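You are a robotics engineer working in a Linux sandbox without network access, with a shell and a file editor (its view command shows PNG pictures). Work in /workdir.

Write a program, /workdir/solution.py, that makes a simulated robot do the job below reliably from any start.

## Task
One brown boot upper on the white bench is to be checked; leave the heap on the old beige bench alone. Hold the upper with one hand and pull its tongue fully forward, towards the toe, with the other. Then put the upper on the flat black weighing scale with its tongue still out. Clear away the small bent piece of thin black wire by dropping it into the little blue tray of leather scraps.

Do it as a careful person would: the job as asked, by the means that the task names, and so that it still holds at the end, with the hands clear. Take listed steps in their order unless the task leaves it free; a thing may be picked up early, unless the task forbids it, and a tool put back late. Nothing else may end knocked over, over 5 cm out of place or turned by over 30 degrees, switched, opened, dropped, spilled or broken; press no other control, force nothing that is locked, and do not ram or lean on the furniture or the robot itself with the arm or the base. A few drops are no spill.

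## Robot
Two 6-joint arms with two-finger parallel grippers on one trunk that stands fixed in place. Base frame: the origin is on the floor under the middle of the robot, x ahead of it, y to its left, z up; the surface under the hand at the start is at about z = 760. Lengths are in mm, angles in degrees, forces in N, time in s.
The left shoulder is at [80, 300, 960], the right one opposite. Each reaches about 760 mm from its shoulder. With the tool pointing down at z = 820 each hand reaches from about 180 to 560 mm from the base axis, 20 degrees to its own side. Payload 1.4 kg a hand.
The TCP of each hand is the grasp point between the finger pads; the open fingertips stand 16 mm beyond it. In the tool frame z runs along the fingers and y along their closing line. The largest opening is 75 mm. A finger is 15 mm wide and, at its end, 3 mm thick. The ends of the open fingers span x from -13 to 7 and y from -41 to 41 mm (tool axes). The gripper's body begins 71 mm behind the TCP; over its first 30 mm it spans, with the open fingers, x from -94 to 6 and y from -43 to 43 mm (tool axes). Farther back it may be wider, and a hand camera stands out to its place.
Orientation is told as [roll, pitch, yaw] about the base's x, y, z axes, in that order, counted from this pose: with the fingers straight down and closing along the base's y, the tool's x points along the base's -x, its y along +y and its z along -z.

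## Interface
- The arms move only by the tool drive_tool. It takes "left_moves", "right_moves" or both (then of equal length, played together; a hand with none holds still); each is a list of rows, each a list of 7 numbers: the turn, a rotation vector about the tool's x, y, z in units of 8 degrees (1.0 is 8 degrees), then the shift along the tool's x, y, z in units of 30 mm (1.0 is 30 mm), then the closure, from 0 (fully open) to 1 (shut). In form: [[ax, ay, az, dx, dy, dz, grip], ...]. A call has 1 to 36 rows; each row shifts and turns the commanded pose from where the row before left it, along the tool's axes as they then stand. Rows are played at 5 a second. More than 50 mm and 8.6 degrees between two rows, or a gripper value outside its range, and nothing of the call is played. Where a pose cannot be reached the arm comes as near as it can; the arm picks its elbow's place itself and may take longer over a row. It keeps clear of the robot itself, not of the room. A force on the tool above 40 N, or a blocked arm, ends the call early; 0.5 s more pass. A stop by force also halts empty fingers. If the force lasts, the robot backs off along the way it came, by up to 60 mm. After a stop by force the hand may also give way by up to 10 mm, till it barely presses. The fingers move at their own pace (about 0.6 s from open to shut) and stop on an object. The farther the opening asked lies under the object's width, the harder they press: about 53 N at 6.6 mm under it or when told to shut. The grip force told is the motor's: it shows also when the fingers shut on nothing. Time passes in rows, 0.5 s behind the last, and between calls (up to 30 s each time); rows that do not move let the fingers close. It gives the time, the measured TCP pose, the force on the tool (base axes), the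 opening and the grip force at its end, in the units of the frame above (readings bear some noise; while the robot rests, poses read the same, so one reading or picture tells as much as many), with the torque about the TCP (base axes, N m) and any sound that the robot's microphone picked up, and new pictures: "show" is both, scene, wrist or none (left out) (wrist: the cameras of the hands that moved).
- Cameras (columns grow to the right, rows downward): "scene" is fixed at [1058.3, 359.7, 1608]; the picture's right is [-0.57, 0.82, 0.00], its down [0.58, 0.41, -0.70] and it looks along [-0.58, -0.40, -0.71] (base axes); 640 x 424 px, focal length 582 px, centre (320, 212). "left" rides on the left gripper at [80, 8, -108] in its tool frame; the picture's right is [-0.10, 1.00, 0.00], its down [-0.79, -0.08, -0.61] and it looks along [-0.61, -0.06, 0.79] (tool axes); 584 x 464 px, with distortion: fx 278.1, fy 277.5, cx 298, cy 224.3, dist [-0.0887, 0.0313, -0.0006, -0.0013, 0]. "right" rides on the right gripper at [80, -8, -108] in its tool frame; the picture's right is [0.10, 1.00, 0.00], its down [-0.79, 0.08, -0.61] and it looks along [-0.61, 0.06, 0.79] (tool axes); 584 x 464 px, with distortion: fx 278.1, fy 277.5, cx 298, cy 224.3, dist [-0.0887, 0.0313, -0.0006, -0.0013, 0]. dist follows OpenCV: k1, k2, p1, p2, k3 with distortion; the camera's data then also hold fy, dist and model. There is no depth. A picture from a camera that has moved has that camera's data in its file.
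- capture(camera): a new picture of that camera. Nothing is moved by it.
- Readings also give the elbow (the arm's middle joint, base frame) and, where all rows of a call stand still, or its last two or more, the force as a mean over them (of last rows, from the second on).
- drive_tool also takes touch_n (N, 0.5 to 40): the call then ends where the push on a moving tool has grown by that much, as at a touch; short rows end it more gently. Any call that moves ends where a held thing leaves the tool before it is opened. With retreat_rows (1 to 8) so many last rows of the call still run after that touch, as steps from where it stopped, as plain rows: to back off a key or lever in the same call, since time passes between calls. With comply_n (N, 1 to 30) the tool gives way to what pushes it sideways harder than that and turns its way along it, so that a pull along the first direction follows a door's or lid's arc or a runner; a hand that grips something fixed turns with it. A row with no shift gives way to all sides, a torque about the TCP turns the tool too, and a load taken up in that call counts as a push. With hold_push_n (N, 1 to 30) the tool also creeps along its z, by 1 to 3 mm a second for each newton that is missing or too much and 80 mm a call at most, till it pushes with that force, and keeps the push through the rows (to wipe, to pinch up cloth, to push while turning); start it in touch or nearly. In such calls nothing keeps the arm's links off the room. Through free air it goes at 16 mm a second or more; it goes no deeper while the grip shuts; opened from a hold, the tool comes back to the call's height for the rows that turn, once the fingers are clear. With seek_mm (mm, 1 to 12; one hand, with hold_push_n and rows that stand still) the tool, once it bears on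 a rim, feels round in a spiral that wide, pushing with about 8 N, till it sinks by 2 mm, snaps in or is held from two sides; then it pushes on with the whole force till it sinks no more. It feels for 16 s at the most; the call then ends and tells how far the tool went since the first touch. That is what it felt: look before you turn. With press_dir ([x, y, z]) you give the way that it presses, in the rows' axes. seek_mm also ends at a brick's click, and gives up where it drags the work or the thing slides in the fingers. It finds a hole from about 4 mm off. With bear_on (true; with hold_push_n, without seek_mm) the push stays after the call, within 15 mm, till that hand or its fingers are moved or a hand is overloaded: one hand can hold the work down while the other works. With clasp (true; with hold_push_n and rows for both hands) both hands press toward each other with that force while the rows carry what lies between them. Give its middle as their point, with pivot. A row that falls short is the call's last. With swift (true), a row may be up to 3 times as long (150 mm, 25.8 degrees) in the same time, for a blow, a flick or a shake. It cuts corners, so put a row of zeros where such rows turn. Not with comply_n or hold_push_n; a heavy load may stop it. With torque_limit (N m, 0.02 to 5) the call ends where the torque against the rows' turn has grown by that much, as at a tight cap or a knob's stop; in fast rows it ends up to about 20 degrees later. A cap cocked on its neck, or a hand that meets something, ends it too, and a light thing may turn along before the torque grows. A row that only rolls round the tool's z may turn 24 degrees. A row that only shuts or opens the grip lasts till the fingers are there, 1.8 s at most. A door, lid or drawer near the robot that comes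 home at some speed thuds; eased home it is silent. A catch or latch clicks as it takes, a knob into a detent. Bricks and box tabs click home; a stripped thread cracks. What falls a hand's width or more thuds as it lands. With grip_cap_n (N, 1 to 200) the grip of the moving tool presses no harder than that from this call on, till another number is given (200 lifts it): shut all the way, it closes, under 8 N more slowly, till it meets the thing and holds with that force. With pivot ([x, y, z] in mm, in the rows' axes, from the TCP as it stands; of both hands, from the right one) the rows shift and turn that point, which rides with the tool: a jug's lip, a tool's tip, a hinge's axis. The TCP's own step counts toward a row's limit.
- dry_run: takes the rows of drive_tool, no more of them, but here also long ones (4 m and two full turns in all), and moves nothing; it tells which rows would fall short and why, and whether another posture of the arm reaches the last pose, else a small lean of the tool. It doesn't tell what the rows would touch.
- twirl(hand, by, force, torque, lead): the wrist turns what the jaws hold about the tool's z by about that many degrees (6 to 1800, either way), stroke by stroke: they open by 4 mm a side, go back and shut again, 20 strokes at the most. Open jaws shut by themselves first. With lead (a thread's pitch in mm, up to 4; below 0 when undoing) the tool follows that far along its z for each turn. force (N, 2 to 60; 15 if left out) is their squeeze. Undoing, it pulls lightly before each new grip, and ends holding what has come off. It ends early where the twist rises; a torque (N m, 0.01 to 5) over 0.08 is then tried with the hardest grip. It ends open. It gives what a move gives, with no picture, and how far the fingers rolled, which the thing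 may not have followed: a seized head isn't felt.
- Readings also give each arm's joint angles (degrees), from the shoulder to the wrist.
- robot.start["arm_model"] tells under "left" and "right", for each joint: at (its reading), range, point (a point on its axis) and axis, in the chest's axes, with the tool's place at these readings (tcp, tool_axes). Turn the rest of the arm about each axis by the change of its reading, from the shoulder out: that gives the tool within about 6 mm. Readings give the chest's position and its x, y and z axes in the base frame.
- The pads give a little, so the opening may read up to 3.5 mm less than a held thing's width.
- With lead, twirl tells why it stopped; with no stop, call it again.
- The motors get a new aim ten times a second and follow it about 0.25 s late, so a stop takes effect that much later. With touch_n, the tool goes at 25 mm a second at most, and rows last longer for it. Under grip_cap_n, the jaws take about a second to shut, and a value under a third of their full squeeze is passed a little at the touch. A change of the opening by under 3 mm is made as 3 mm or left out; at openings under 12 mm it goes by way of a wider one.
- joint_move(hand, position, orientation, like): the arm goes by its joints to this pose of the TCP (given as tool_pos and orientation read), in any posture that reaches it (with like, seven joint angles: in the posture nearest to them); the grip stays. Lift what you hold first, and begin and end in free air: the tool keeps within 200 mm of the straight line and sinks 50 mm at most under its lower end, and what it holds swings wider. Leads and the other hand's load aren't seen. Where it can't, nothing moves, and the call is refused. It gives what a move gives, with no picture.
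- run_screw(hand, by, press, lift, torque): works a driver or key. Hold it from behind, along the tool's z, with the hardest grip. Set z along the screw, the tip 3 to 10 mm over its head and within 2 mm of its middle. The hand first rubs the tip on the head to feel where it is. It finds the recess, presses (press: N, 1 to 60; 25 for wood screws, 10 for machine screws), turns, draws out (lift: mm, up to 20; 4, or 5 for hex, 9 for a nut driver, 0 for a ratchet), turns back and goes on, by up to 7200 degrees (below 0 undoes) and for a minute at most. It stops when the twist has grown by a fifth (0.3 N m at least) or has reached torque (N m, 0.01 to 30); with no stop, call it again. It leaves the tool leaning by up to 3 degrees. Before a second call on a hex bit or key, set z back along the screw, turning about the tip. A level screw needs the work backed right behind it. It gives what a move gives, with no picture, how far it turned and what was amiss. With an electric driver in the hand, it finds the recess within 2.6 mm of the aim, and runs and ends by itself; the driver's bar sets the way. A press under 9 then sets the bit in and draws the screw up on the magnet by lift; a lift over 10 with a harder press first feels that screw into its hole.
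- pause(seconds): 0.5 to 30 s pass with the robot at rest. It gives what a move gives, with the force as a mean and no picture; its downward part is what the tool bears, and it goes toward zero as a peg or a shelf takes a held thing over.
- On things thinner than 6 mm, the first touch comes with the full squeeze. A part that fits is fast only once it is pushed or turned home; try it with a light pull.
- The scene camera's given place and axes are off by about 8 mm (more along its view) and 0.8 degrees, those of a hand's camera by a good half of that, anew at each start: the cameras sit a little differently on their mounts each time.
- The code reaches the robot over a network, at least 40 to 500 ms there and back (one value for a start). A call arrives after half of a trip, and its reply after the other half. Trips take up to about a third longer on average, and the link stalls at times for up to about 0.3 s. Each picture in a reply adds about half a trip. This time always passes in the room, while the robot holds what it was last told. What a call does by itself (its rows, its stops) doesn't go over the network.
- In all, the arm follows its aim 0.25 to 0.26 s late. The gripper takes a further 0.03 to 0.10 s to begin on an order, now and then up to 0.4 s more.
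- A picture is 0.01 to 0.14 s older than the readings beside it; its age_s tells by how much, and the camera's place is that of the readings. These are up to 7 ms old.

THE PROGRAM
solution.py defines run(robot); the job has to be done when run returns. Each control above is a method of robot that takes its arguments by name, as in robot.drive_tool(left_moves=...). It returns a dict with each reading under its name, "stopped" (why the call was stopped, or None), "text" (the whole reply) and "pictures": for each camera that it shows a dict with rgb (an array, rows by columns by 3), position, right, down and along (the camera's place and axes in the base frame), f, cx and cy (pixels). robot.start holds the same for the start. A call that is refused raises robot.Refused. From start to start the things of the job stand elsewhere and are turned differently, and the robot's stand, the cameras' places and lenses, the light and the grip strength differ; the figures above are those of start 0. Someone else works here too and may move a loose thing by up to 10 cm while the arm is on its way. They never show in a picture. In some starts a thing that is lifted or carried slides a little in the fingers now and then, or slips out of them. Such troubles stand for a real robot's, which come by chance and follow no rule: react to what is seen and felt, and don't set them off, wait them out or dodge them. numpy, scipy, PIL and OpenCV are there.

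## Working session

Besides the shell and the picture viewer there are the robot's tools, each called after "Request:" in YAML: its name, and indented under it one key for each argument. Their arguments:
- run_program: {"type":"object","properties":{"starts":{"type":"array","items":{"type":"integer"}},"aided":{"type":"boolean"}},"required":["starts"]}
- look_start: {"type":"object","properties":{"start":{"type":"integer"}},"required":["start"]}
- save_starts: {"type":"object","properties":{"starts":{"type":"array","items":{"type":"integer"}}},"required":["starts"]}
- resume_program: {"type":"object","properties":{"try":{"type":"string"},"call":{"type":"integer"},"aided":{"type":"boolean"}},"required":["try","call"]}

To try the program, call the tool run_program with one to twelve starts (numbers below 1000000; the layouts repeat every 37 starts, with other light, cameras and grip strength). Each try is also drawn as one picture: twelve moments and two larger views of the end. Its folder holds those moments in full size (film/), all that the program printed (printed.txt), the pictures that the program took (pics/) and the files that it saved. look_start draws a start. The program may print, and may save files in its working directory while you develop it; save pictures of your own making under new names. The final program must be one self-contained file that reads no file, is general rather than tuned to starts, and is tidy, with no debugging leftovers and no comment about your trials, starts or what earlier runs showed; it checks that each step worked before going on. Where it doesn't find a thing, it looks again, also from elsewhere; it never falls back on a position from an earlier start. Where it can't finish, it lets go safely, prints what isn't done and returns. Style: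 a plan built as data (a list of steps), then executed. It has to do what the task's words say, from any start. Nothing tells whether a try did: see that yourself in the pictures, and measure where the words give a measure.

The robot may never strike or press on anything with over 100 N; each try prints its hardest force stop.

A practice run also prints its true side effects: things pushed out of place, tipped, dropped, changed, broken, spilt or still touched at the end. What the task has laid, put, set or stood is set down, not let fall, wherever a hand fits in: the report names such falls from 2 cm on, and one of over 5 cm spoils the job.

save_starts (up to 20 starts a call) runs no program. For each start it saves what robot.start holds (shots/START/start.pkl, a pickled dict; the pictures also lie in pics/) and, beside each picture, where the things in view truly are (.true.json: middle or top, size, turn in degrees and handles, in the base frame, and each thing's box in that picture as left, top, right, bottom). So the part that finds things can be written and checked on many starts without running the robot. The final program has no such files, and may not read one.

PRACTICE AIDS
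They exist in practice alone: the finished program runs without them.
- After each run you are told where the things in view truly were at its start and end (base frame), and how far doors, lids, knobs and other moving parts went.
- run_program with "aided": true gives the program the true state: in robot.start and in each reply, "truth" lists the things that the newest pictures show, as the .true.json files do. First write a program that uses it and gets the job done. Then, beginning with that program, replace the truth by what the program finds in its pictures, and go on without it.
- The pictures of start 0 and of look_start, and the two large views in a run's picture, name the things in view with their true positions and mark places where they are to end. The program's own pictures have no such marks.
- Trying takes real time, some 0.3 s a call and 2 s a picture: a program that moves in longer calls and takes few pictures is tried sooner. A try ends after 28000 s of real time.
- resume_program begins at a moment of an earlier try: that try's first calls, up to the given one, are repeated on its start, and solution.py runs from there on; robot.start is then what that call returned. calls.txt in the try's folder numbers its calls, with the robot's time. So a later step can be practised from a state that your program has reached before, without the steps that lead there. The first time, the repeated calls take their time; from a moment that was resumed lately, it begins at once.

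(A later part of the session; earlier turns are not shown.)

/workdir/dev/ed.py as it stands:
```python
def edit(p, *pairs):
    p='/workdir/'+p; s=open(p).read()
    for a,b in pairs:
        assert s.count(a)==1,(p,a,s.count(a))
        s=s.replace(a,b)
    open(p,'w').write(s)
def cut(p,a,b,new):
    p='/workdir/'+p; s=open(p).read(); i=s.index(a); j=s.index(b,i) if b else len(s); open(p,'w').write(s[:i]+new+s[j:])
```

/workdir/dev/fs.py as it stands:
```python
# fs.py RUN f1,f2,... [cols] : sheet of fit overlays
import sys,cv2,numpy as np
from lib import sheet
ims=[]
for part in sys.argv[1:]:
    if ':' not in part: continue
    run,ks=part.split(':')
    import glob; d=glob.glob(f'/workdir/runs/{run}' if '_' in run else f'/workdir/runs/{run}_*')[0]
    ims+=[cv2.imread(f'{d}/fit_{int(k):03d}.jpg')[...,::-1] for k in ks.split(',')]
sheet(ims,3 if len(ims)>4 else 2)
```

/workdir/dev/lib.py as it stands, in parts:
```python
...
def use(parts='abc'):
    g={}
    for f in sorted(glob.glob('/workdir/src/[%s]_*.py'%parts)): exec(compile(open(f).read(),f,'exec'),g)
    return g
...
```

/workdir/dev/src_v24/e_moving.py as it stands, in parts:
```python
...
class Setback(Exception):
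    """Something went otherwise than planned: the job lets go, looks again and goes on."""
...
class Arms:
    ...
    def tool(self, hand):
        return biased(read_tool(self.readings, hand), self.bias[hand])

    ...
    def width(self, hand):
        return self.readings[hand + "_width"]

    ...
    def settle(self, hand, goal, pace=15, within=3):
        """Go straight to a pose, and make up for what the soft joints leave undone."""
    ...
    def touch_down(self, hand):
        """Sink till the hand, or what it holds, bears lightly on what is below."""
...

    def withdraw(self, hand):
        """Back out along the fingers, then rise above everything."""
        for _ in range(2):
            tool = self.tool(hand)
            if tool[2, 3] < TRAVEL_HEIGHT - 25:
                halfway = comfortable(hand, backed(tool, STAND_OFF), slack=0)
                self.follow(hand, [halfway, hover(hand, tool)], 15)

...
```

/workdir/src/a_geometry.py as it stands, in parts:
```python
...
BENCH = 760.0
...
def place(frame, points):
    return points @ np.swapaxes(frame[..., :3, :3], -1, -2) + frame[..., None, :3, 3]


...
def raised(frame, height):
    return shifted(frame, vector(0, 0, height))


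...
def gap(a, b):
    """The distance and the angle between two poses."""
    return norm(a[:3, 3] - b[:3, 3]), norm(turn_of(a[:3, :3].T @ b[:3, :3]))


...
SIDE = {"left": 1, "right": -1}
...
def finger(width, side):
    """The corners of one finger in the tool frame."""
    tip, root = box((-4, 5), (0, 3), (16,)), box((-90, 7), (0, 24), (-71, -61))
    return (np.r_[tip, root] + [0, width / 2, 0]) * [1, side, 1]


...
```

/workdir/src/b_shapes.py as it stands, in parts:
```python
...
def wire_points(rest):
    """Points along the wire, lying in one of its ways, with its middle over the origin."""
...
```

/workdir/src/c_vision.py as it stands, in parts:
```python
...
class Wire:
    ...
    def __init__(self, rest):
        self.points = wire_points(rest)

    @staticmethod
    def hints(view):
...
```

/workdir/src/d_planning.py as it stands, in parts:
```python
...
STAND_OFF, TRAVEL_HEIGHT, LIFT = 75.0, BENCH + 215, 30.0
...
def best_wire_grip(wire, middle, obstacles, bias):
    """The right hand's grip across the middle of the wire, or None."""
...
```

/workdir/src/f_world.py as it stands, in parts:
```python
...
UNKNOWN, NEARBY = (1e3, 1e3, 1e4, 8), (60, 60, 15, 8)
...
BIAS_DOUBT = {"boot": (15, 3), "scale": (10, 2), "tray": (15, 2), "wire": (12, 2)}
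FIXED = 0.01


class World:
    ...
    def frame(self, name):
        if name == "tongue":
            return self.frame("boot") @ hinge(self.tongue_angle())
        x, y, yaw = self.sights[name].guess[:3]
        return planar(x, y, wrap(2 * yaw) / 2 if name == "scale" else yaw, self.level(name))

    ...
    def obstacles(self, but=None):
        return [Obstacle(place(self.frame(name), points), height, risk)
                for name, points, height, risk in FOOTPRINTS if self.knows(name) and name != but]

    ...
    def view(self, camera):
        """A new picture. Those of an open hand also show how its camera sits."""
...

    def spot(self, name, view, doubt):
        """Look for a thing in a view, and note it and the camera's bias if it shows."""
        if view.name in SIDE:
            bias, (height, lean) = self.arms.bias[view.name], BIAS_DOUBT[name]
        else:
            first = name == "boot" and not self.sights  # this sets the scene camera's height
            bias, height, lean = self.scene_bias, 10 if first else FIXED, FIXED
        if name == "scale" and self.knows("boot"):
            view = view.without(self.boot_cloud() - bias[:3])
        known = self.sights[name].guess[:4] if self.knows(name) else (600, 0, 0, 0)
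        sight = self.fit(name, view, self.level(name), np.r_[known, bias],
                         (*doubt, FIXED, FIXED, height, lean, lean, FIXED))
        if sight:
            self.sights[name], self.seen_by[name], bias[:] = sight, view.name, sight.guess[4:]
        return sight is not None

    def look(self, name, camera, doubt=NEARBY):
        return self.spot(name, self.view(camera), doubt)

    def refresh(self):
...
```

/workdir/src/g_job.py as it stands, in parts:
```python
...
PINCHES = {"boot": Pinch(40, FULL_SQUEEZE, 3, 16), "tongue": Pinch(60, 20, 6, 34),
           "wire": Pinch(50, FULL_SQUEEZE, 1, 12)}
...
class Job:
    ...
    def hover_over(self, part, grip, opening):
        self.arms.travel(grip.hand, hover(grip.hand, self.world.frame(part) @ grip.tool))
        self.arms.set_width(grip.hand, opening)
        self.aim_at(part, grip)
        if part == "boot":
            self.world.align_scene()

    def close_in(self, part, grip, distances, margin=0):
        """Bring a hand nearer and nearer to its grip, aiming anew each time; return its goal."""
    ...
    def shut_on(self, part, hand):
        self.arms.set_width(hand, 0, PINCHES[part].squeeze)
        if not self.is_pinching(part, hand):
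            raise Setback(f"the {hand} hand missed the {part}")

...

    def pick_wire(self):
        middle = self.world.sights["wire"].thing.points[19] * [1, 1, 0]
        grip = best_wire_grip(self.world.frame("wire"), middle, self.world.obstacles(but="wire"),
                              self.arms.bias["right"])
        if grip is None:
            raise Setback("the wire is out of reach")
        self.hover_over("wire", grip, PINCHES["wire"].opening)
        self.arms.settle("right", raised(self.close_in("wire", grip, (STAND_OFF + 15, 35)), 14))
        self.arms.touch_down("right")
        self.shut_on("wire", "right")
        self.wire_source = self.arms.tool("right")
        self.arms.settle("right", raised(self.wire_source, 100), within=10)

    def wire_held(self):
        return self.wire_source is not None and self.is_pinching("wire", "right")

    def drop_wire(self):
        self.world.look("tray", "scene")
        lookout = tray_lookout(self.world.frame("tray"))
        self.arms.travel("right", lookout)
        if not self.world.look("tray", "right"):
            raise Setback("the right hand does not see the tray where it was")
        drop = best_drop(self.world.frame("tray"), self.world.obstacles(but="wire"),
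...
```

View /workdir/viz/a.png

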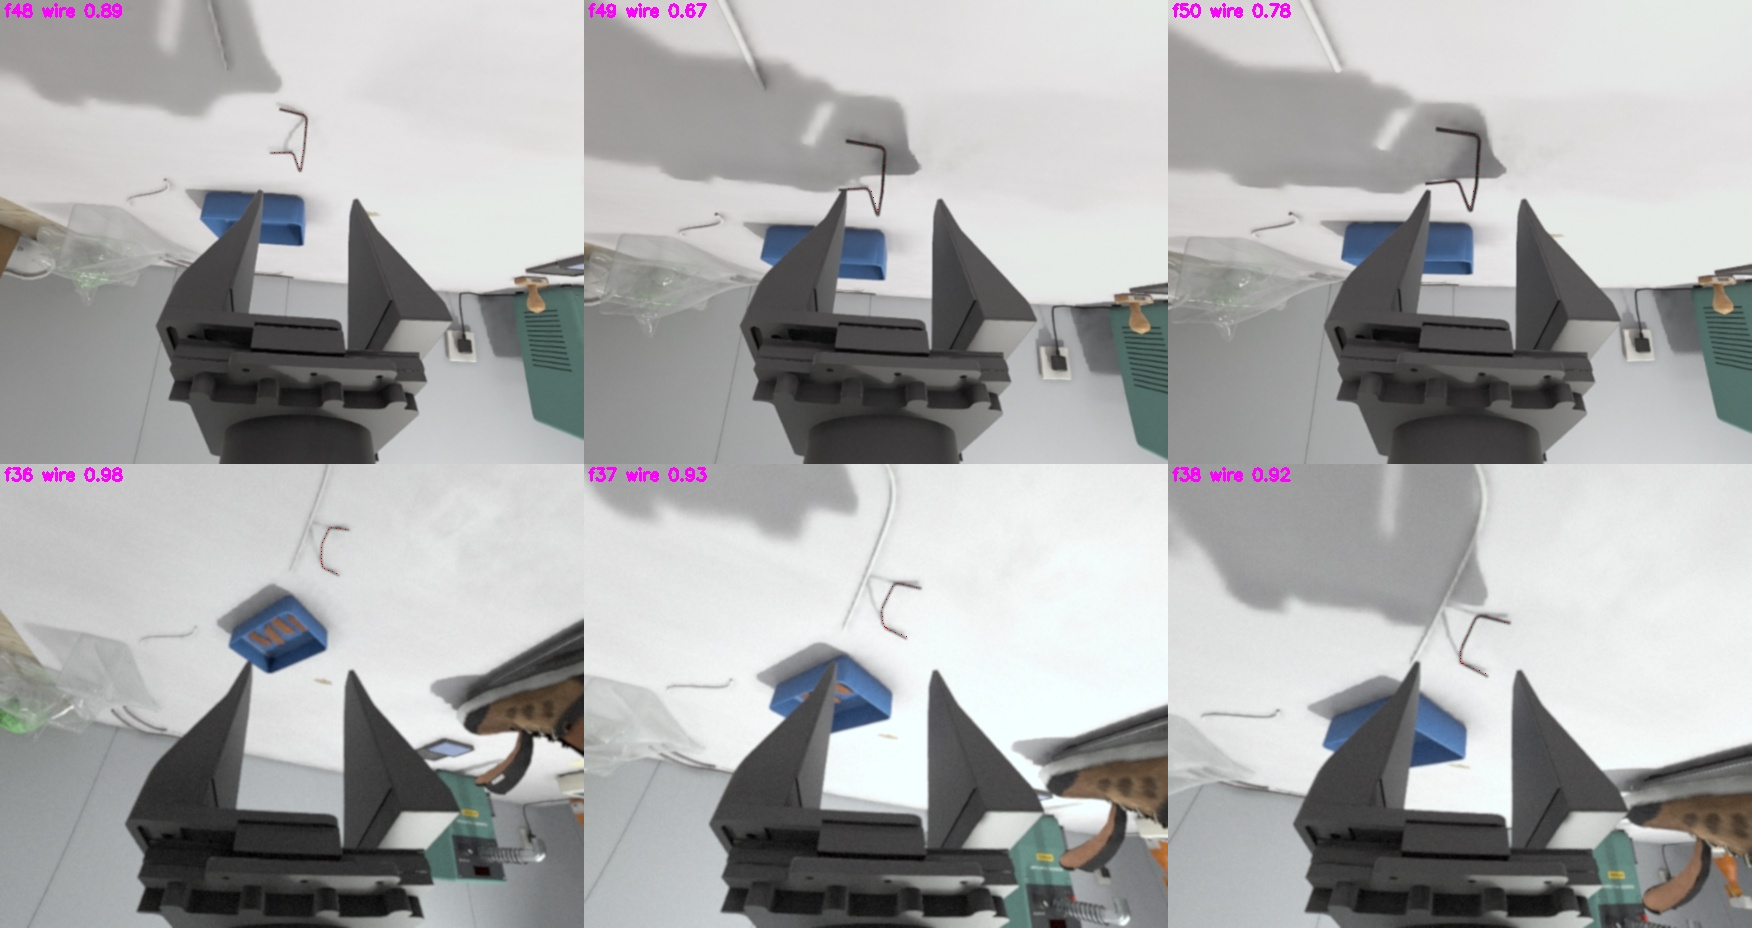

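```bash
cd /workdir/dev; python - <<'E'
from ed import *
edit('src/f_world.py',
("""    def spot(self, name, view, doubt):
        \"\"\"Look for a thing in a view, and note it and the camera's bias if it shows.\"\"\"
        if view.name in SIDE:
            bias, (height, lean) = self.arms.bias[view.name], BIAS_DOUBT[name]
""","""    def spot(self, name, view, doubt, bias_doubt=None):
        \"\"\"Look for a thing in a view, and note it and the camera's bias if it shows.\"\"\"
        if view.name in SIDE:
            bias, (height, lean) = self.arms.bias[view.name], bias_doubt or BIAS_DOUBT[name]
"""),
("""    def look(self, name, camera, doubt=NEARBY):
        return self.spot(name, self.view(camera), doubt)
""","""    def look(self, name, camera, doubt=NEARBY, bias_doubt=None):
        return self.spot(name, self.view(camera), doubt, bias_doubt)
"""),
("FIXED = 0.01\n","ON_THE_BENCH = (1, 2)\nFIXED = 0.01\n"))
edit('src/e_moving.py',
("""    def withdraw(self, hand):""","""    def feel_bench(self, hand):
        \"\"\"Rest the fingertips on the bench, which tells their true height.\"\"\"
        self.touch_down(hand)
        fingers = np.r_[finger(self.width(hand), 1), finger(self.width(hand), -1)]
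        self.bias[hand][2] += BENCH - place(self.tool(hand), fingers)[:, 2].min()

    def withdraw(self, hand):"""))
cut('src/g_job.py','    def pick_wire','    def wire_held','''    def pick_wire(self):
        middle = self.world.sights["wire"].thing.middle
        grip = best_wire_grip(self.world.frame("wire"), middle * [1, 1, 0],
                              self.world.obstacles(but="wire"), self.arms.bias["right"])
        if grip is None:
            raise Setback("the wire is out of reach")
        self.hover_over("wire", grip, PINCHES["wire"].opening)
        goal = self.close_in("wire", grip, (STAND_OFF + 15, 35))
        for _ in range(3):
            self.arms.settle("right", raised(goal, 14))
            self.arms.feel_bench("right")
            self.world.look("wire", "right", bias_doubt=ON_THE_BENCH)
            goal = self.world.frame("wire") @ grip.tool
            if gap(goal, self.arms.tool("right"))[0] < 12:
                break
        if self.world.sights["wire"].thing.middle[2] > 15:  # pinched higher, nothing is swept up
            self.arms.settle("right", raised(self.arms.tool("right"), 7))
        self.shut_on("wire", "right")
        self.wire_source = self.arms.tool("right")
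        self.arms.settle("right", raised(self.wire_source, 100), within=10)

''')
edit('src/c_vision.py',("        self.points = wire_points(rest)\n","        self.points = wire_points(rest)\n        self.middle = self.points[len(self.points) // 2 - 1]\n"))
E
python - <<'E'
from lib import *
G=use('abc')
for w in G['SHAPES']['wire']: print(len(w.points),w.middle,w.points[:,2].max())
E
./build.sh debug
```

```text
40 [ 4.   7.  20.5] 24.5
40 [ 3.8 11.8  1.8] 19.964551007240985
40 [  5.5 -10.9   4.3] 16.78091078483104
1672 lines
```

Request:
run_program:
  starts: [127,130,138,139,140,141]
  aided: true

```text
start 127: the program ran to its end; ended at 4083 s after 1878 calls; force stops 0; side effects: none; picture: runs/026_start127/film.png
truly, at the start (base frame, mm): boot upper middle [591.0, 8.0, 827.0], turned 169.0 degrees; boot tongue middle [589.0, 10.0, 869.0], turned to -0.0 degrees (shut 0.0, open 75.0); kitchen scale pan top [469.0, 210.0, 778.0], turned -90.0 degrees; bent wire tie middle [550.0, -208.0, 774.0], turned -13.0 degrees; scrap tray middle [706.0, -246.0, 777.0], turned 5.0 degrees; kitchen scale tare button middle [365.0, 155.0, 779.0], slid to -0.0 (shut 0.0, open 2.0); strip of arrow stickers middle [263.0, -245.0, 764.0], its own corners [[248.0, -156.0, 760.0], [232.0, -330.0, 760.0], [275.0, -334.0, 771.0], [291.0, -160.0, 771.0]], 89% lying open; kitchen scale middle [451.0, 210.0, 769.0], turned -90.0 degrees; long white string middle [369.0, -386.0, 761.0]; zero key middle [560.0, 333.0, 816.0], slid to -0.0 (shut 0.0, open 6.0)
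truly, at the end (base frame, mm): boot upper middle [476.0, 211.0, 845.0], turned -18.0 degrees; boot tongue middle [549.0, 186.0, 889.0], turned to 75.0 degrees (shut 0.0, open 75.0); kitchen scale pan top [469.0, 210.0, 778.0], turned -90.0 degrees; bent wire tie middle [600.0, -212.0, 783.0], turned -151.0 degrees; scrap tray middle [706.0, -246.0, 777.0], turned 5.0 degrees; strip of arrow stickers middle [263.0, -245.0, 764.0], its own corners [[248.0, -156.0, 760.0], [232.0, -330.0, 760.0], [275.0, -334.0, 771.0], [291.0, -160.0, 771.0]], 89% lying open; long white string middle [369.0, -386.0, 761.0]; kitchen scale middle [451.0, 210.0, 769.0], turned -90.0 degrees; zero key middle [560.0, 333.0, 816.0], slid to -0.0 (shut 0.0, open 6.0); count key middle [560.0, 365.0, 816.0], slid to -0.0 (shut 0.0, open 6.0); mobile phone middle [344.0, -590.0, 765.0], turned -88.0 degrees
truly, parts that move: boot tongue turns from 0 (shut) to 75 (open) degrees: -0 at the start, -0 to 75 on the way, 75 at the end; kitchen scale tare button slides from 0 (shut) to 2 (open) mm: -0 at the start, -0 to -0 on the way, -0 at the end; zero key slides from 0 (shut) to 6 (open) mm: -0 at the start, -0 to -0 on the way, -0 at the end; count key slides from 0 (shut) to 6 (open) mm: -0 at the start, -0 to -0 on the way, -0 at the end
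Setback in 'pick up the wire': the right hand missed the wire.
Setback in 'find the wire and the tray': the check fails.
Setback in 'find the wire and the tray': the check fails.
Setback in 'find the wire and the tray': the check fails.
Setback in 'find the wire and the tray': the check fails.
Setback in 'find the wire and the tray': the check fails.
Setback in 'find the wire and the tray': the check fails.
Setback in 'pick up the wire': the wire is out of reach.
Setback in 'find the wire and the tray': the check fails.
Setback in 'find the wire and the tray': the check fails.
Setback in 'find the wire and the tray': the check fails.
Setback in 'find the wire and the tray': the check fails.
Not done: find the wire and the tray; pick up the wire; drop the wire into the tray.

start 130: the program ran to its end; ended at 243 s after 150 calls; force stops 0; side effects: none; picture: runs/026_start130/film.png
truly, at the start (base frame, mm): boot upper middle [499.0, 21.0, 827.0], turned -8.0 degrees; boot tongue middle [501.0, 19.0, 869.0], turned to -0.0 degrees (shut 0.0, open 75.0); kitchen scale pan top [551.0, 260.0, 778.0], turned -90.0 degrees; bent wire tie middle [501.0, -169.0, 774.0], turned -165.0 degrees; scrap tray middle [646.0, -179.0, 777.0], turned -119.0 degrees; long white string middle [419.0, -336.0, 761.0]; strip of arrow stickers middle [313.0, -195.0, 764.0], its own corners [[298.0, -106.0, 760.0], [282.0, -280.0, 760.0], [325.0, -284.0, 771.0], [341.0, -109.0, 771.0]], 89% lying open; mobile phone middle [394.0, -540.0, 765.0], turned -88.0 degrees; leather offcut middle [614.0, -163.0, 765.0], turned -120.0 degrees; leather offcut middle [632.0, -181.0, 765.0], turned -118.0 degrees; leather offcut middle [656.0, -186.0, 765.0], turned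 -128.0 degrees; leather offcut middle [674.0, -204.0, 765.0], turned -111.0 degrees; kitchen scale tare button middle [447.0, 205.0, 779.0], slid to -0.0 (shut 0.0, open 2.0); white string scrap middle [741.0, -339.0, 762.0]; kitchen scale middle [533.0, 260.0, 769.0], turned -90.0 degrees
truly, at the end (base frame, mm): boot upper middle [562.0, 264.0, 845.0], turned -20.0 degrees; boot tongue middle [633.0, 237.0, 889.0], turned to 74.3 degrees (shut 0.0, open 75.0); bent wire tie middle [661.0, -187.0, 777.0], turned -175.0 degrees; scrap tray middle [646.0, -179.0, 777.0], turned -119.0 degrees; long white string middle [419.0, -336.0, 761.0]; strip of arrow stickers middle [313.0, -195.0, 764.0], its own corners [[298.0, -106.0, 760.0], [282.0, -280.0, 760.0], [325.0, -284.0, 771.0], [341.0, -109.0, 771.0]], 89% lying open; kitchen scale tare button middle [447.0, 205.0, 779.0], slid to -0.0 (shut 0.0, open 2.0); mobile phone middle [394.0, -540.0, 765.0], turned -88.0 degrees; kitchen scale middle [533.0, 260.0, 769.0], turned -90.0 degrees; zero key middle [610.0, 383.0, 816.0], slid to -0.0 (shut 0.0, open 6.0); count key middle [610.0, 415.0, 816.0], slid to -0.0 (shut 0.0, open 6.0); boot upper middle [409.0, -727.0, 915.0], turned -50.0 degrees; boot tongue middle [429.0, -741.0, 941.0], turned to -0.0 degrees (shut -50.0, open 20.0)
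truly, parts that move: boot tongue turns from 0 (shut) to 75 (open) degrees: -0 at the start, -0 to 75 on the way, 74.3 at the end; kitchen scale tare button slides from 0 (shut) to 2 (open) mm: -0 at the start, -0 to -0 on the way, -0 at the end; zero key slides from 0 (shut) to 6 (open) mm: -0 at the start, -0 to -0 on the way, -0 at the end; count key slides from 0 (shut) to 6 (open) mm: -0 at the start, -0 to -0 on the way, -0 at the end; boot tongue turns from 0 (shut) to 75 (open) degrees: 75 at the start, 75 to 75 on the way, 75 at the end; boot tongue turns from -50 (shut) to 20 (open) degrees: -0 at the start, -0 to -0 on the way, -0 at the end; boot tongue turns from 0 (shut) to 75 (open) degrees: 75 at the start, 75 to 75 on the way, 75 at the end; boot tongue turns from 0 (shut) to 75 (open) degrees: 75 at the start, 75 to 75 on the way, 75 at the end
Setback in 'put the upper on the scale': a move was stopped (stopped in row 8 (left hand): the held thing left the tool; the commanded pose is now the measured one).
All steps are done and checked.

start 138: the program ran to its end; ended at 200 s after 123 calls; force stops 0; side effects: none; picture: runs/026_start138/film.png
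truly, at the start (base frame, mm): boot upper middle [579.0, 27.0, 827.0], turned -5.0 degrees; boot tongue middle [581.0, 26.0, 869.0], turned to -0.0 degrees (shut 0.0, open 75.0); kitchen scale pan top [510.0, 260.0, 778.0], turned -90.0 degrees; bent wire tie middle [379.0, -107.0, 774.0], turned 117.0 degrees; scrap tray middle [623.0, -192.0, 777.0], turned -146.0 degrees; long white string middle [369.0, -336.0, 761.0]; strip of arrow stickers middle [263.0, -195.0, 764.0], its own corners [[248.0, -106.0, 760.0], [232.0, -280.0, 760.0], [275.0, -284.0, 771.0], [291.0, -109.0, 771.0]], 89% lying open; leather offcut middle [609.0, -187.0, 765.0], turned -145.0 degrees; mobile phone middle [344.0, -540.0, 765.0], turned -88.0 degrees; leather offcut middle [602.0, -163.0, 765.0], turned -146.0 degrees; leather offcut middle [637.0, -227.0, 765.0], turned -138.0 degrees; leather offcut middle [629.0, -203.0, 765.0], turned -155.0 degrees; kitchen scale tare button middle [406.0, 205.0, 779.0], slid to -0.0 (shut 0.0, open 2.0); white string scrap middle [691.0, -339.0, 762.0]; kitchen scale middle [492.0, 260.0, 769.0], turned -90.0 degrees; boot upper middle [425.0, -725.0, 803.0], turned -58.0 degrees
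truly, at the end (base frame, mm): boot upper middle [517.0, 258.0, 845.0], turned -20.0 degrees; boot tongue middle [588.0, 230.0, 889.0], turned to 75.0 degrees (shut 0.0, open 75.0); kitchen scale pan top [510.0, 260.0, 778.0], turned -90.0 degrees; bent wire tie middle [644.0, -198.0, 777.0], turned 154.0 degrees; scrap tray middle [623.0, -192.0, 777.0], turned -146.0 degrees; long white string middle [369.0, -336.0, 761.0]; strip of arrow stickers middle [263.0, -195.0, 764.0], its own corners [[248.0, -106.0, 760.0], [232.0, -280.0, 760.0], [275.0, -284.0, 771.0], [291.0, -109.0, 771.0]], 89% lying open; kitchen scale tare button middle [406.0, 205.0, 779.0], slid to -0.0 (shut 0.0, open 2.0); mobile phone middle [344.0, -540.0, 765.0], turned -88.0 degrees; kitchen scale middle [492.0, 260.0, 769.0], turned -90.0 degrees; zero key middle [560.0, 383.0, 816.0], slid to -0.0 (shut 0.0, open 6.0); count key middle [560.0, 415.0, 816.0], slid to -0.0 (shut 0.0, open 6.0); boot upper middle [359.0, -727.0, 915.0], turned -50.0 degrees; boot tongue middle [379.0, -741.0, 941.0], turned to -0.0 degrees (shut -50.0, open 20.0); leather offcut middle [609.0, -187.0, 765.0], turned -145.0 degrees; leather offcut middle [602.0, -163.0, 765.0], turned -146.0 degrees
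truly, parts that move: boot tongue turns from 0 (shut) to 75 (open) degrees: -0 at the start, -0 to 75 on the way, 75 at the end; kitchen scale tare button slides from 0 (shut) to 2 (open) mm: -0 at the start, -0 to -0 on the way, -0 at the end; boot tongue turns from 0 (shut) to 75 (open) degrees: -0 at the start, -0 to -0 on the way, -0 at the end; boot tongue turns from -50 (shut) to 20 (open) degrees: -0 at the start, -0 to -0 on the way, -0 at the end; zero key slides from 0 (shut) to 6 (open) mm: -0 at the start, -0 to -0 on the way, -0 at the end; count key slides from 0 (shut) to 6 (open) mm: -0 at the start, -0 to -0 on the way, -0 at the end; boot tongue turns from 0 (shut) to 75 (open) degrees: 75 at the start, 75 to 75 on the way, 75 at the end; boot tongue turns from 0 (shut) to 75 (open) degrees: 75 at the start, 75 to 75 on the way, 75 at the end
All steps are done and checked.

start 139: the program ran to its end; ended at 213 s after 136 calls; force stops 0; side effects: none; picture: runs/026_start139/film.png
truly, at the start (base frame, mm): boot upper middle [447.0, 38.0, 827.0], turned 21.0 degrees; boot tongue middle [450.0, 38.0, 869.0], turned to -0.0 degrees (shut 0.0, open 75.0); kitchen scale pan top [514.0, 260.0, 778.0], turned -90.0 degrees; bent wire tie middle [472.0, -162.0, 774.0], turned 17.0 degrees; scrap tray middle [659.0, -231.0, 777.0], turned -74.0 degrees; strip of arrow stickers middle [313.0, -195.0, 764.0], its own corners [[298.0, -106.0, 760.0], [282.0, -280.0, 760.0], [325.0, -284.0, 771.0], [341.0, -110.0, 771.0]], 89% lying open; kitchen scale tare button middle [410.0, 205.0, 779.0], slid to -0.0 (shut 0.0, open 2.0); long white string middle [419.0, -336.0, 761.0]; kitchen scale middle [496.0, 260.0, 769.0],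 turned -90.0 degrees
truly, at the end (base frame, mm): boot upper middle [526.0, 261.0, 845.0], turned -19.0 degrees; boot tongue middle [598.0, 235.0, 889.0], turned to 75.0 degrees (shut 0.0, open 75.0); kitchen scale pan top [514.0, 260.0, 778.0], turned -90.0 degrees; bent wire tie middle [647.0, -244.0, 779.0], turned 4.0 degrees; scrap tray middle [659.0, -231.0, 777.0], turned -74.0 degrees; long white string middle [419.0, -336.0, 761.0]; strip of arrow stickers middle [313.0, -195.0, 764.0], its own corners [[298.0, -106.0, 760.0], [282.0, -280.0, 760.0], [325.0, -284.0, 771.0], [341.0, -110.0, 771.0]], 89% lying open; kitchen scale tare button middle [410.0, 205.0, 779.0], slid to -0.0 (shut 0.0, open 2.0); kitchen scale middle [496.0, 260.0, 769.0], turned -90.0 degrees; mobile phone middle [394.0, -541.0, 765.0], turned -88.0 degrees; zero key middle [610.0, 383.0, 816.0], slid to -0.0 (shut 0.0, open 6.0); count key middle [610.0, 415.0, 816.0], slid to -0.0 (shut 0.0, open 6.0); boot upper middle [409.0, -727.0, 915.0], turned -50.0 degrees; leather offcut middle [625.0, -242.0, 765.0], turned -75.0 degrees
truly, parts that move: boot tongue turns from 0 (shut) to 75 (open) degrees: -0 at the start, -0 to 75 on the way, 75 at the end; kitchen scale tare button slides from 0 (shut) to 2 (open) mm: -0 at the start, -0 to -0 on the way, -0 at the end; zero key slides from 0 (shut) to 6 (open) mm: -0 at the start, -0 to -0 on the way, -0 at the end; count key slides from 0 (shut) to 6 (open) mm: -0 at the start, -0 to -0 on the way, -0 at the end; boot tongue turns from 0 (shut) to 75 (open) degrees: -0 at the start, -0 to -0 on the way, -0 at the end; boot tongue turns from -50 (shut) to 20 (open) degrees: -0 at the start, -0 to -0 on the way, -0 at the end
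All steps are done and checked.

start 140: the program ran to its end; ended at 593 s after 311 calls; force stops 0; side effects: none; picture: runs/026_start140/film.png
truly, at the start (base frame, mm): boot upper middle [662.0, -55.0, 827.0], turned -176.0 degrees; boot tongue middle [659.0, -54.0, 869.0], turned to -0.0 degrees (shut 0.0, open 75.0); kitchen scale pan top [590.0, 160.0, 778.0], turned -90.0 degrees; bent wire tie middle [532.0, -214.0, 774.0], turned -52.0 degrees; scrap tray middle [702.0, -211.0, 777.0], turned 98.0 degrees; strip of arrow stickers middle [313.0, -295.0, 764.0], its own corners [[298.0, -206.0, 760.0], [282.0, -380.0, 760.0], [325.0, -384.0, 771.0], [341.0, -210.0, 771.0]], 89% lying open; kitchen scale tare button middle [486.0, 105.0, 779.0], slid to -0.0 (shut 0.0, open 2.0); count key middle [610.0, 315.0, 816.0], slid to -0.0 (shut 0.0, open 6.0); zero key middle [610.0, 283.0, 816.0], slid to -0.0 (shut 0.0, open 6.0); long white string middle [419.0, -436.0, 761.0]; kitchen scale middle [572.0, 160.0, 769.0], turned -90.0 degrees
truly, at the end (base frame, mm): boot upper middle [594.0, 158.0, 845.0], turned -18.0 degrees; boot tongue middle [666.0, 132.0, 889.0], turned to 75.0 degrees (shut 0.0, open 75.0); kitchen scale pan top [590.0, 160.0, 778.0], turned -90.0 degrees; bent wire tie middle [696.0, -207.0, 777.0], turned 10.0 degrees; scrap tray middle [702.0, -211.0, 777.0], turned 98.0 degrees; strip of arrow stickers middle [313.0, -295.0, 764.0], its own corners [[298.0, -206.0, 760.0], [282.0, -380.0, 760.0], [325.0, -384.0, 771.0], [341.0, -210.0, 771.0]], 89% lying open; long white string middle [419.0, -436.0, 761.0]; kitchen scale tare button middle [486.0, 105.0, 779.0], slid to -0.0 (shut 0.0, open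 2.0); mobile phone middle [394.0, -641.0, 765.0], turned -88.0 degrees; kitchen scale middle [572.0, 160.0, 769.0], turned -90.0 degrees
truly, parts that move: boot tongue turns from 0 (shut) to 75 (open) degrees: -0 at the start, -0 to 75 on the way, 75 at the end; kitchen scale tare button slides from 0 (shut) to 2 (open) mm: -0 at the start, -0 to -0 on the way, -0 at the end; count key slides from 0 (shut) to 6 (open) mm: -0 at the start, -0 to -0 on the way, -0 at the end; zero key slides from 0 (shut) to 6 (open) mm: -0 at the start, -0 to -0 on the way, -0 at the end
Setback in 'bring the upper within the left hand's reach': the upper slides in the fingers.
Setback in 'bring the upper within the left hand's reach': the upper slides in the fingers.
Setback in 'bring the upper within the left hand's reach': the upper slides in the fingers.
Setback in 'bring the upper within the left hand's reach': the upper slides in the fingers.
Setback in 'bring the upper within the left hand's reach': the upper slides in the fingers.
All steps are done and checked.

start 141: the program ran to its end; ended at 202 s after 121 calls; force stops 0; side effects: none; picture: runs/026_start141/film.png
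truly, at the start (base frame, mm): boot upper middle [594.0, -4.0, 827.0], turned -2.0 degrees; boot tongue middle [596.0, -5.0, 869.0], turned to -0.0 degrees (shut 0.0, open 75.0); kitchen scale pan top [541.0, 210.0, 778.0], turned -90.0 degrees; bent wire tie middle [512.0, -182.0, 774.0], turned 116.0 degrees; scrap tray middle [639.0, -183.0, 777.0], turned 162.0 degrees; strip of arrow stickers middle [263.0, -245.0, 764.0], its own corners [[248.0, -156.0, 760.0], [232.0, -330.0, 760.0], [275.0, -334.0, 771.0], [291.0, -160.0, 771.0]], 89% lying open; kitchen scale tare button middle [437.0, 155.0, 779.0], slid to -0.0 (shut 0.0, open 2.0); kitchen scale middle [523.0, 210.0, 769.0], turned -90.0 degrees; long white string middle [369.0, -386.0, 761.0]; zero key middle [560.0, 333.0, 816.0], slid to -0.0 (shut 0.0, open 6.0)
truly, at the end (base frame, mm): boot upper middle [546.0, 211.0, 845.0], turned -22.0 degrees; boot tongue middle [616.0, 181.0, 889.0], turned to 75.0 degrees (shut 0.0, open 75.0); kitchen scale pan top [541.0, 210.0, 778.0], turned -90.0 degrees; bent wire tie middle [663.0, -166.0, 778.0], turned -173.0 degrees; scrap tray middle [639.0, -183.0, 777.0], turned 162.0 degrees; strip of arrow stickers middle [263.0, -245.0, 764.0], its own corners [[248.0, -156.0, 760.0], [232.0, -330.0, 760.0], [275.0, -334.0, 771.0], [291.0, -160.0, 771.0]], 89% lying open; long white string middle [369.0, -386.0, 761.0]; kitchen scale tare button middle [437.0, 155.0, 779.0], slid to -0.0 (shut 0.0, open 2.0); count key middle [560.0, 365.0, 816.0], slid to -0.0 (shut 0.0, open 6.0); mobile phone middle [344.0, -590.0, 765.0], turned -88.0 degrees; kitchen scale middle [523.0, 210.0, 769.0], turned -90.0 degrees; leather offcut middle [619.0, -215.0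, 765.0], turned 170.0 degrees
truly, parts that move: boot tongue turns from 0 (shut) to 75 (open) degrees: -0 at the start, -0 to 75 on the way, 75 at the end; kitchen scale tare button slides from 0 (shut) to 2 (open) mm: -0 at the start, -0 to -0 on the way, -0 at the end; zero key slides from 0 (shut) to 6 (open) mm: -0 at the start, -0 to -0 on the way, -0 at the end; count key slides from 0 (shut) to 6 (open) mm: -0 at the start, -0 to -0 on the way, -0 at the end
All steps are done and checked.
```

```bash
cd /workdir; sed -n '/^pick_wire/,$p' runs/026_start127/log.txt | cut -c1-150 | head -36; sed -n '/^pick_wire/,$p' runs/026_start127/log.txt | grep "wire/" | sed -n '6,30p' | cut -c1-110
```

```text
pick_wire
   c126 t237 n12 r[501 -198 1012][-3 -38 2] F[2 -0 3] w55.1 m20   
   c127 t238 n1 r[502 -198 1002][-3 -37 2] F[5 0 3] w55.1 m20   
   c128 t240 n3 r[502 -197 1001][-3 -37 2] F[-0 -1 1] w50.0 m20 {'grip_cap_n': 200}  
  f49 wire/right q0.93 [557 -170 -14 -1] b[-8.0 5.8 8.1]  T[550 -208 774 -13] 
   c130 t243 n10 r[514 -162 864][-6 -38 1] F[1 -0 2] w50.0 m32   
  f50 wire/right q0.90 [562 -187 -13 -1] b[-2.7 3.3 8.4]  T[550 -208 774 -13] 
   c132 t246 n2 r[517 -178 854][-4 -38 1] F[0 1 1] w50.0 m34   
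  f51 wire/right q0.88 [566 -192 -13 -0] b[-1.6 2.7 9.2]  T[550 -208 774 -13] 
   c134 t249 n4 r[547 -186 808][-4 -39 -0] F[-2 -1 1] w50.0 m32   
  f52 wire/right q0.75 [573 -198 -12 -3] b[-1.6 0.4 11.0]  T[550 -208 774 -13] 
   c136 t252 n3 r[577 -191 798][0 -42 -0] F[-6 -1 3] w50.0 m28   
   c137 t253 n1 r[579 -190 798][0 -42 -0] F[-1 0 4] w50.0 m28   
   c138 t254 n1 r[578 -191 797][0 -42 -0] F[-4 1 4] w50.0 m28   
   c139 t255 n1 r[578 -191 797][-0 -42 -0] F[-2 0 5] w50.0 m28   
   c140 t256 n1 r[578 -191 796][-0 -42 -0] F[-2 0 7] w50.0 m28   
   c141 t258 n8 r[578 -191 796][-0 -42 -0] F[-2 0 8] w50.0 m28 {'hold_push_n': 3}  
  f53 wire/right q0.45 NO [556 -207 4 -3] b[-18.5 -5.3 8.1]  T[600 -212 783 -151] 
   c143 t261 n1 r[578 -191 797][-0 -42 -0] F[-3 1 3] w50.0 m28   
   c144 t262 n1 r[573 -192 795][-1 -40 0] F[-0 0 2] w50.0 m28   
   c145 t263 n1 r[573 -192 796][-0 -40 0] F[2 1 1] w50.0 m28   
   c146 t264 n1 r[574 -192 796][-0 -40 0] F[3 1 0] w50.0 m28   
   c147 t265 n1 r[576 -191 798][-0 -41 0] F[4 2 -1] w50.0 m28   
shut_on wire right
   c148 t266 n3 r[576 -192 798][-0 -41 0] F[1 1 -2] w0.0 m28 {'grip_cap_n': 200}  
!! Setback the right hand missed the wire
recover
   c149 t270 n14 r[520 -193 990][-0 -41 0] F[0 -1 -3] w0.0 m23   
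   c150 t274 n16 r[284 -339 1035][-0 -22 -0] F[4 -1 5] w0.0 m19   
   c151 t275 n1 r[281 -341 1031][-0 -21 0] F[1 0 2] w0.0 m19   
  f54 boot/scene q0.66 [480 204 -18 73] b[4.1 0.0 -0.0]  T[476 211 -18 75] z18 tilt0 
  f55 tray/scene q0.44 [702 -241 6 -0] b[4.1 0.0 -0.0]  T[706 -246 777 5] 
  f56 wire/scene q0.53 NO [833 368 -180 -0] b[4.1 0.0 -0.0]  T[600 -212 783 -151] 
  f57 wire/left q0.59 NO [672 -354 167 5] b[27.6 -3.9 -3.5]  T[600 -212 783 -151] 
  f58 wire/right q0.59 NO [553 -249 25 0] b[-8.1 -7.5 10.2]  T[600 -212 783 -151] 
   c155 t286 n8 r[318 -171 1048][-2 -35 11] F[3 -0 2] w0.0 m31   
  f56 wire/scene q0.53 NO [833 368 -180 -0] b[4.1 0.0 -0.0]  T[600 -212 783 -151] 
  f57 wire/left q0.59 NO [672 -354 167 5] b[27.6 -3.9 -3.5]  T[600 -212 783 -151] 
  f58 wire/right q0.59 NO [553 -249 25 0] b[-8.1 -7.5 10.2]  T[600 -212 783 -151] 
  f59 wire/right q0.48 NO [869 -405 93 -1] b[-20.2 -2.0 13.6]  T[600 -212 783 -151] 
  f60 wire/scene q0.61 NO [858 375 -17 -3] b[4.1 0.0 0.0]  T[600 -212 783 -151] 
  f61 wire/right q0.52 NO [586 -174 -3 9] b[-1.3 -4.2 9.3]  T[600 -212 783 -151] 
  f62 wire/scene q0.53 NO [864 361 -50 -4] b[4.1 -0.0 -0.0]  T[600 -212 783 -151] 
  f63 wire/right q0.65 NO [627 -220 12 -0] b[0.7 -4.7 6.7]  T[600 -212 783 -151] 
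  f64 wire/scene q0.56 NO [852 369 172 -4] b[4.1 0.0 -0.0]  T[600 -212 783 -151] 
  f65 wire/left q0.53 NO [695 -100 121 -5] b[1.7 -0.4 -3.6]  T[600 -212 783 -151] 
  f66 wire/scene q0.52 NO [857 373 -11 -4] b[4.1 0.0 -0.0]  T[600 -212 783 -151] 
  f67 wire/left q0.51 NO [708 -115 113 1] b[5.2 -0.4 -3.2]  T[600 -212 783 -151] 
  f68 wire/scene q0.51 NO [857 374 -10 -1] b[4.1 0.0 -0.0]  T[600 -212 783 -151] 
  f69 wire/left q0.44 NO [693 -99 -53 -2] b[-2.5 -1.2 -3.1]  T[600 -212 783 -151] 
  f70 wire/scene q0.54 NO [851 369 168 -5] b[4.1 0.0 -0.0]  T[600 -212 783 -151] 
  f72 wire/scene q0.56 NO [852 369 168 -0] b[4.1 0.0 -0.0]  T[600 -212 783 -151] 
  f73 wire/left q0.65 NO [638 -327 168 5] b[14.9 -4.4 -1.5]  T[600 -212 783 -151] 
  f74 wire/right q0.67 NO [567 -242 23 -13] b[-19.7 -6.1 7.6]  T[600 -212 783 -151] 
  f75 wire/right q0.51 NO [850 -413 -93 11] b[-8.8 -4.3 15.6]  T[600 -212 783 -151] 
  f76 wire/scene q0.54 NO [857 373 -11 1] b[4.1 0.0 -0.0]  T[600 -212 783 -151] 
  f77 wire/right q0.51 NO [585 -163 -2 -13] b[0.2 -1.8 9.0]  T[600 -212 783 -151] 
  f78 wire/scene q0.53 NO [857 373 -11 -0] b[4.1 0.0 -0.0]  T[600 -212 783 -151] 
  f79 wire/right q0.55 NO [614 -205 6 -7] b[-5.0 -1.0 8.6]  T[600 -212 783 -151] 
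  f80 wire/scene q0.53 NO [852 369 -193 -1] b[4.1 0.0 -0.0]  T[600 -212 783 -151] 
  f81 wire/left q0.72 NO [954 -422 -13 1] b[-9.9 0.9 -0.7]  T[600 -212 783 -151] 
```

```bash
cd /workdir/dev; python fs.py 026_start127:52,53,58,63
```

```text
(no output)
```

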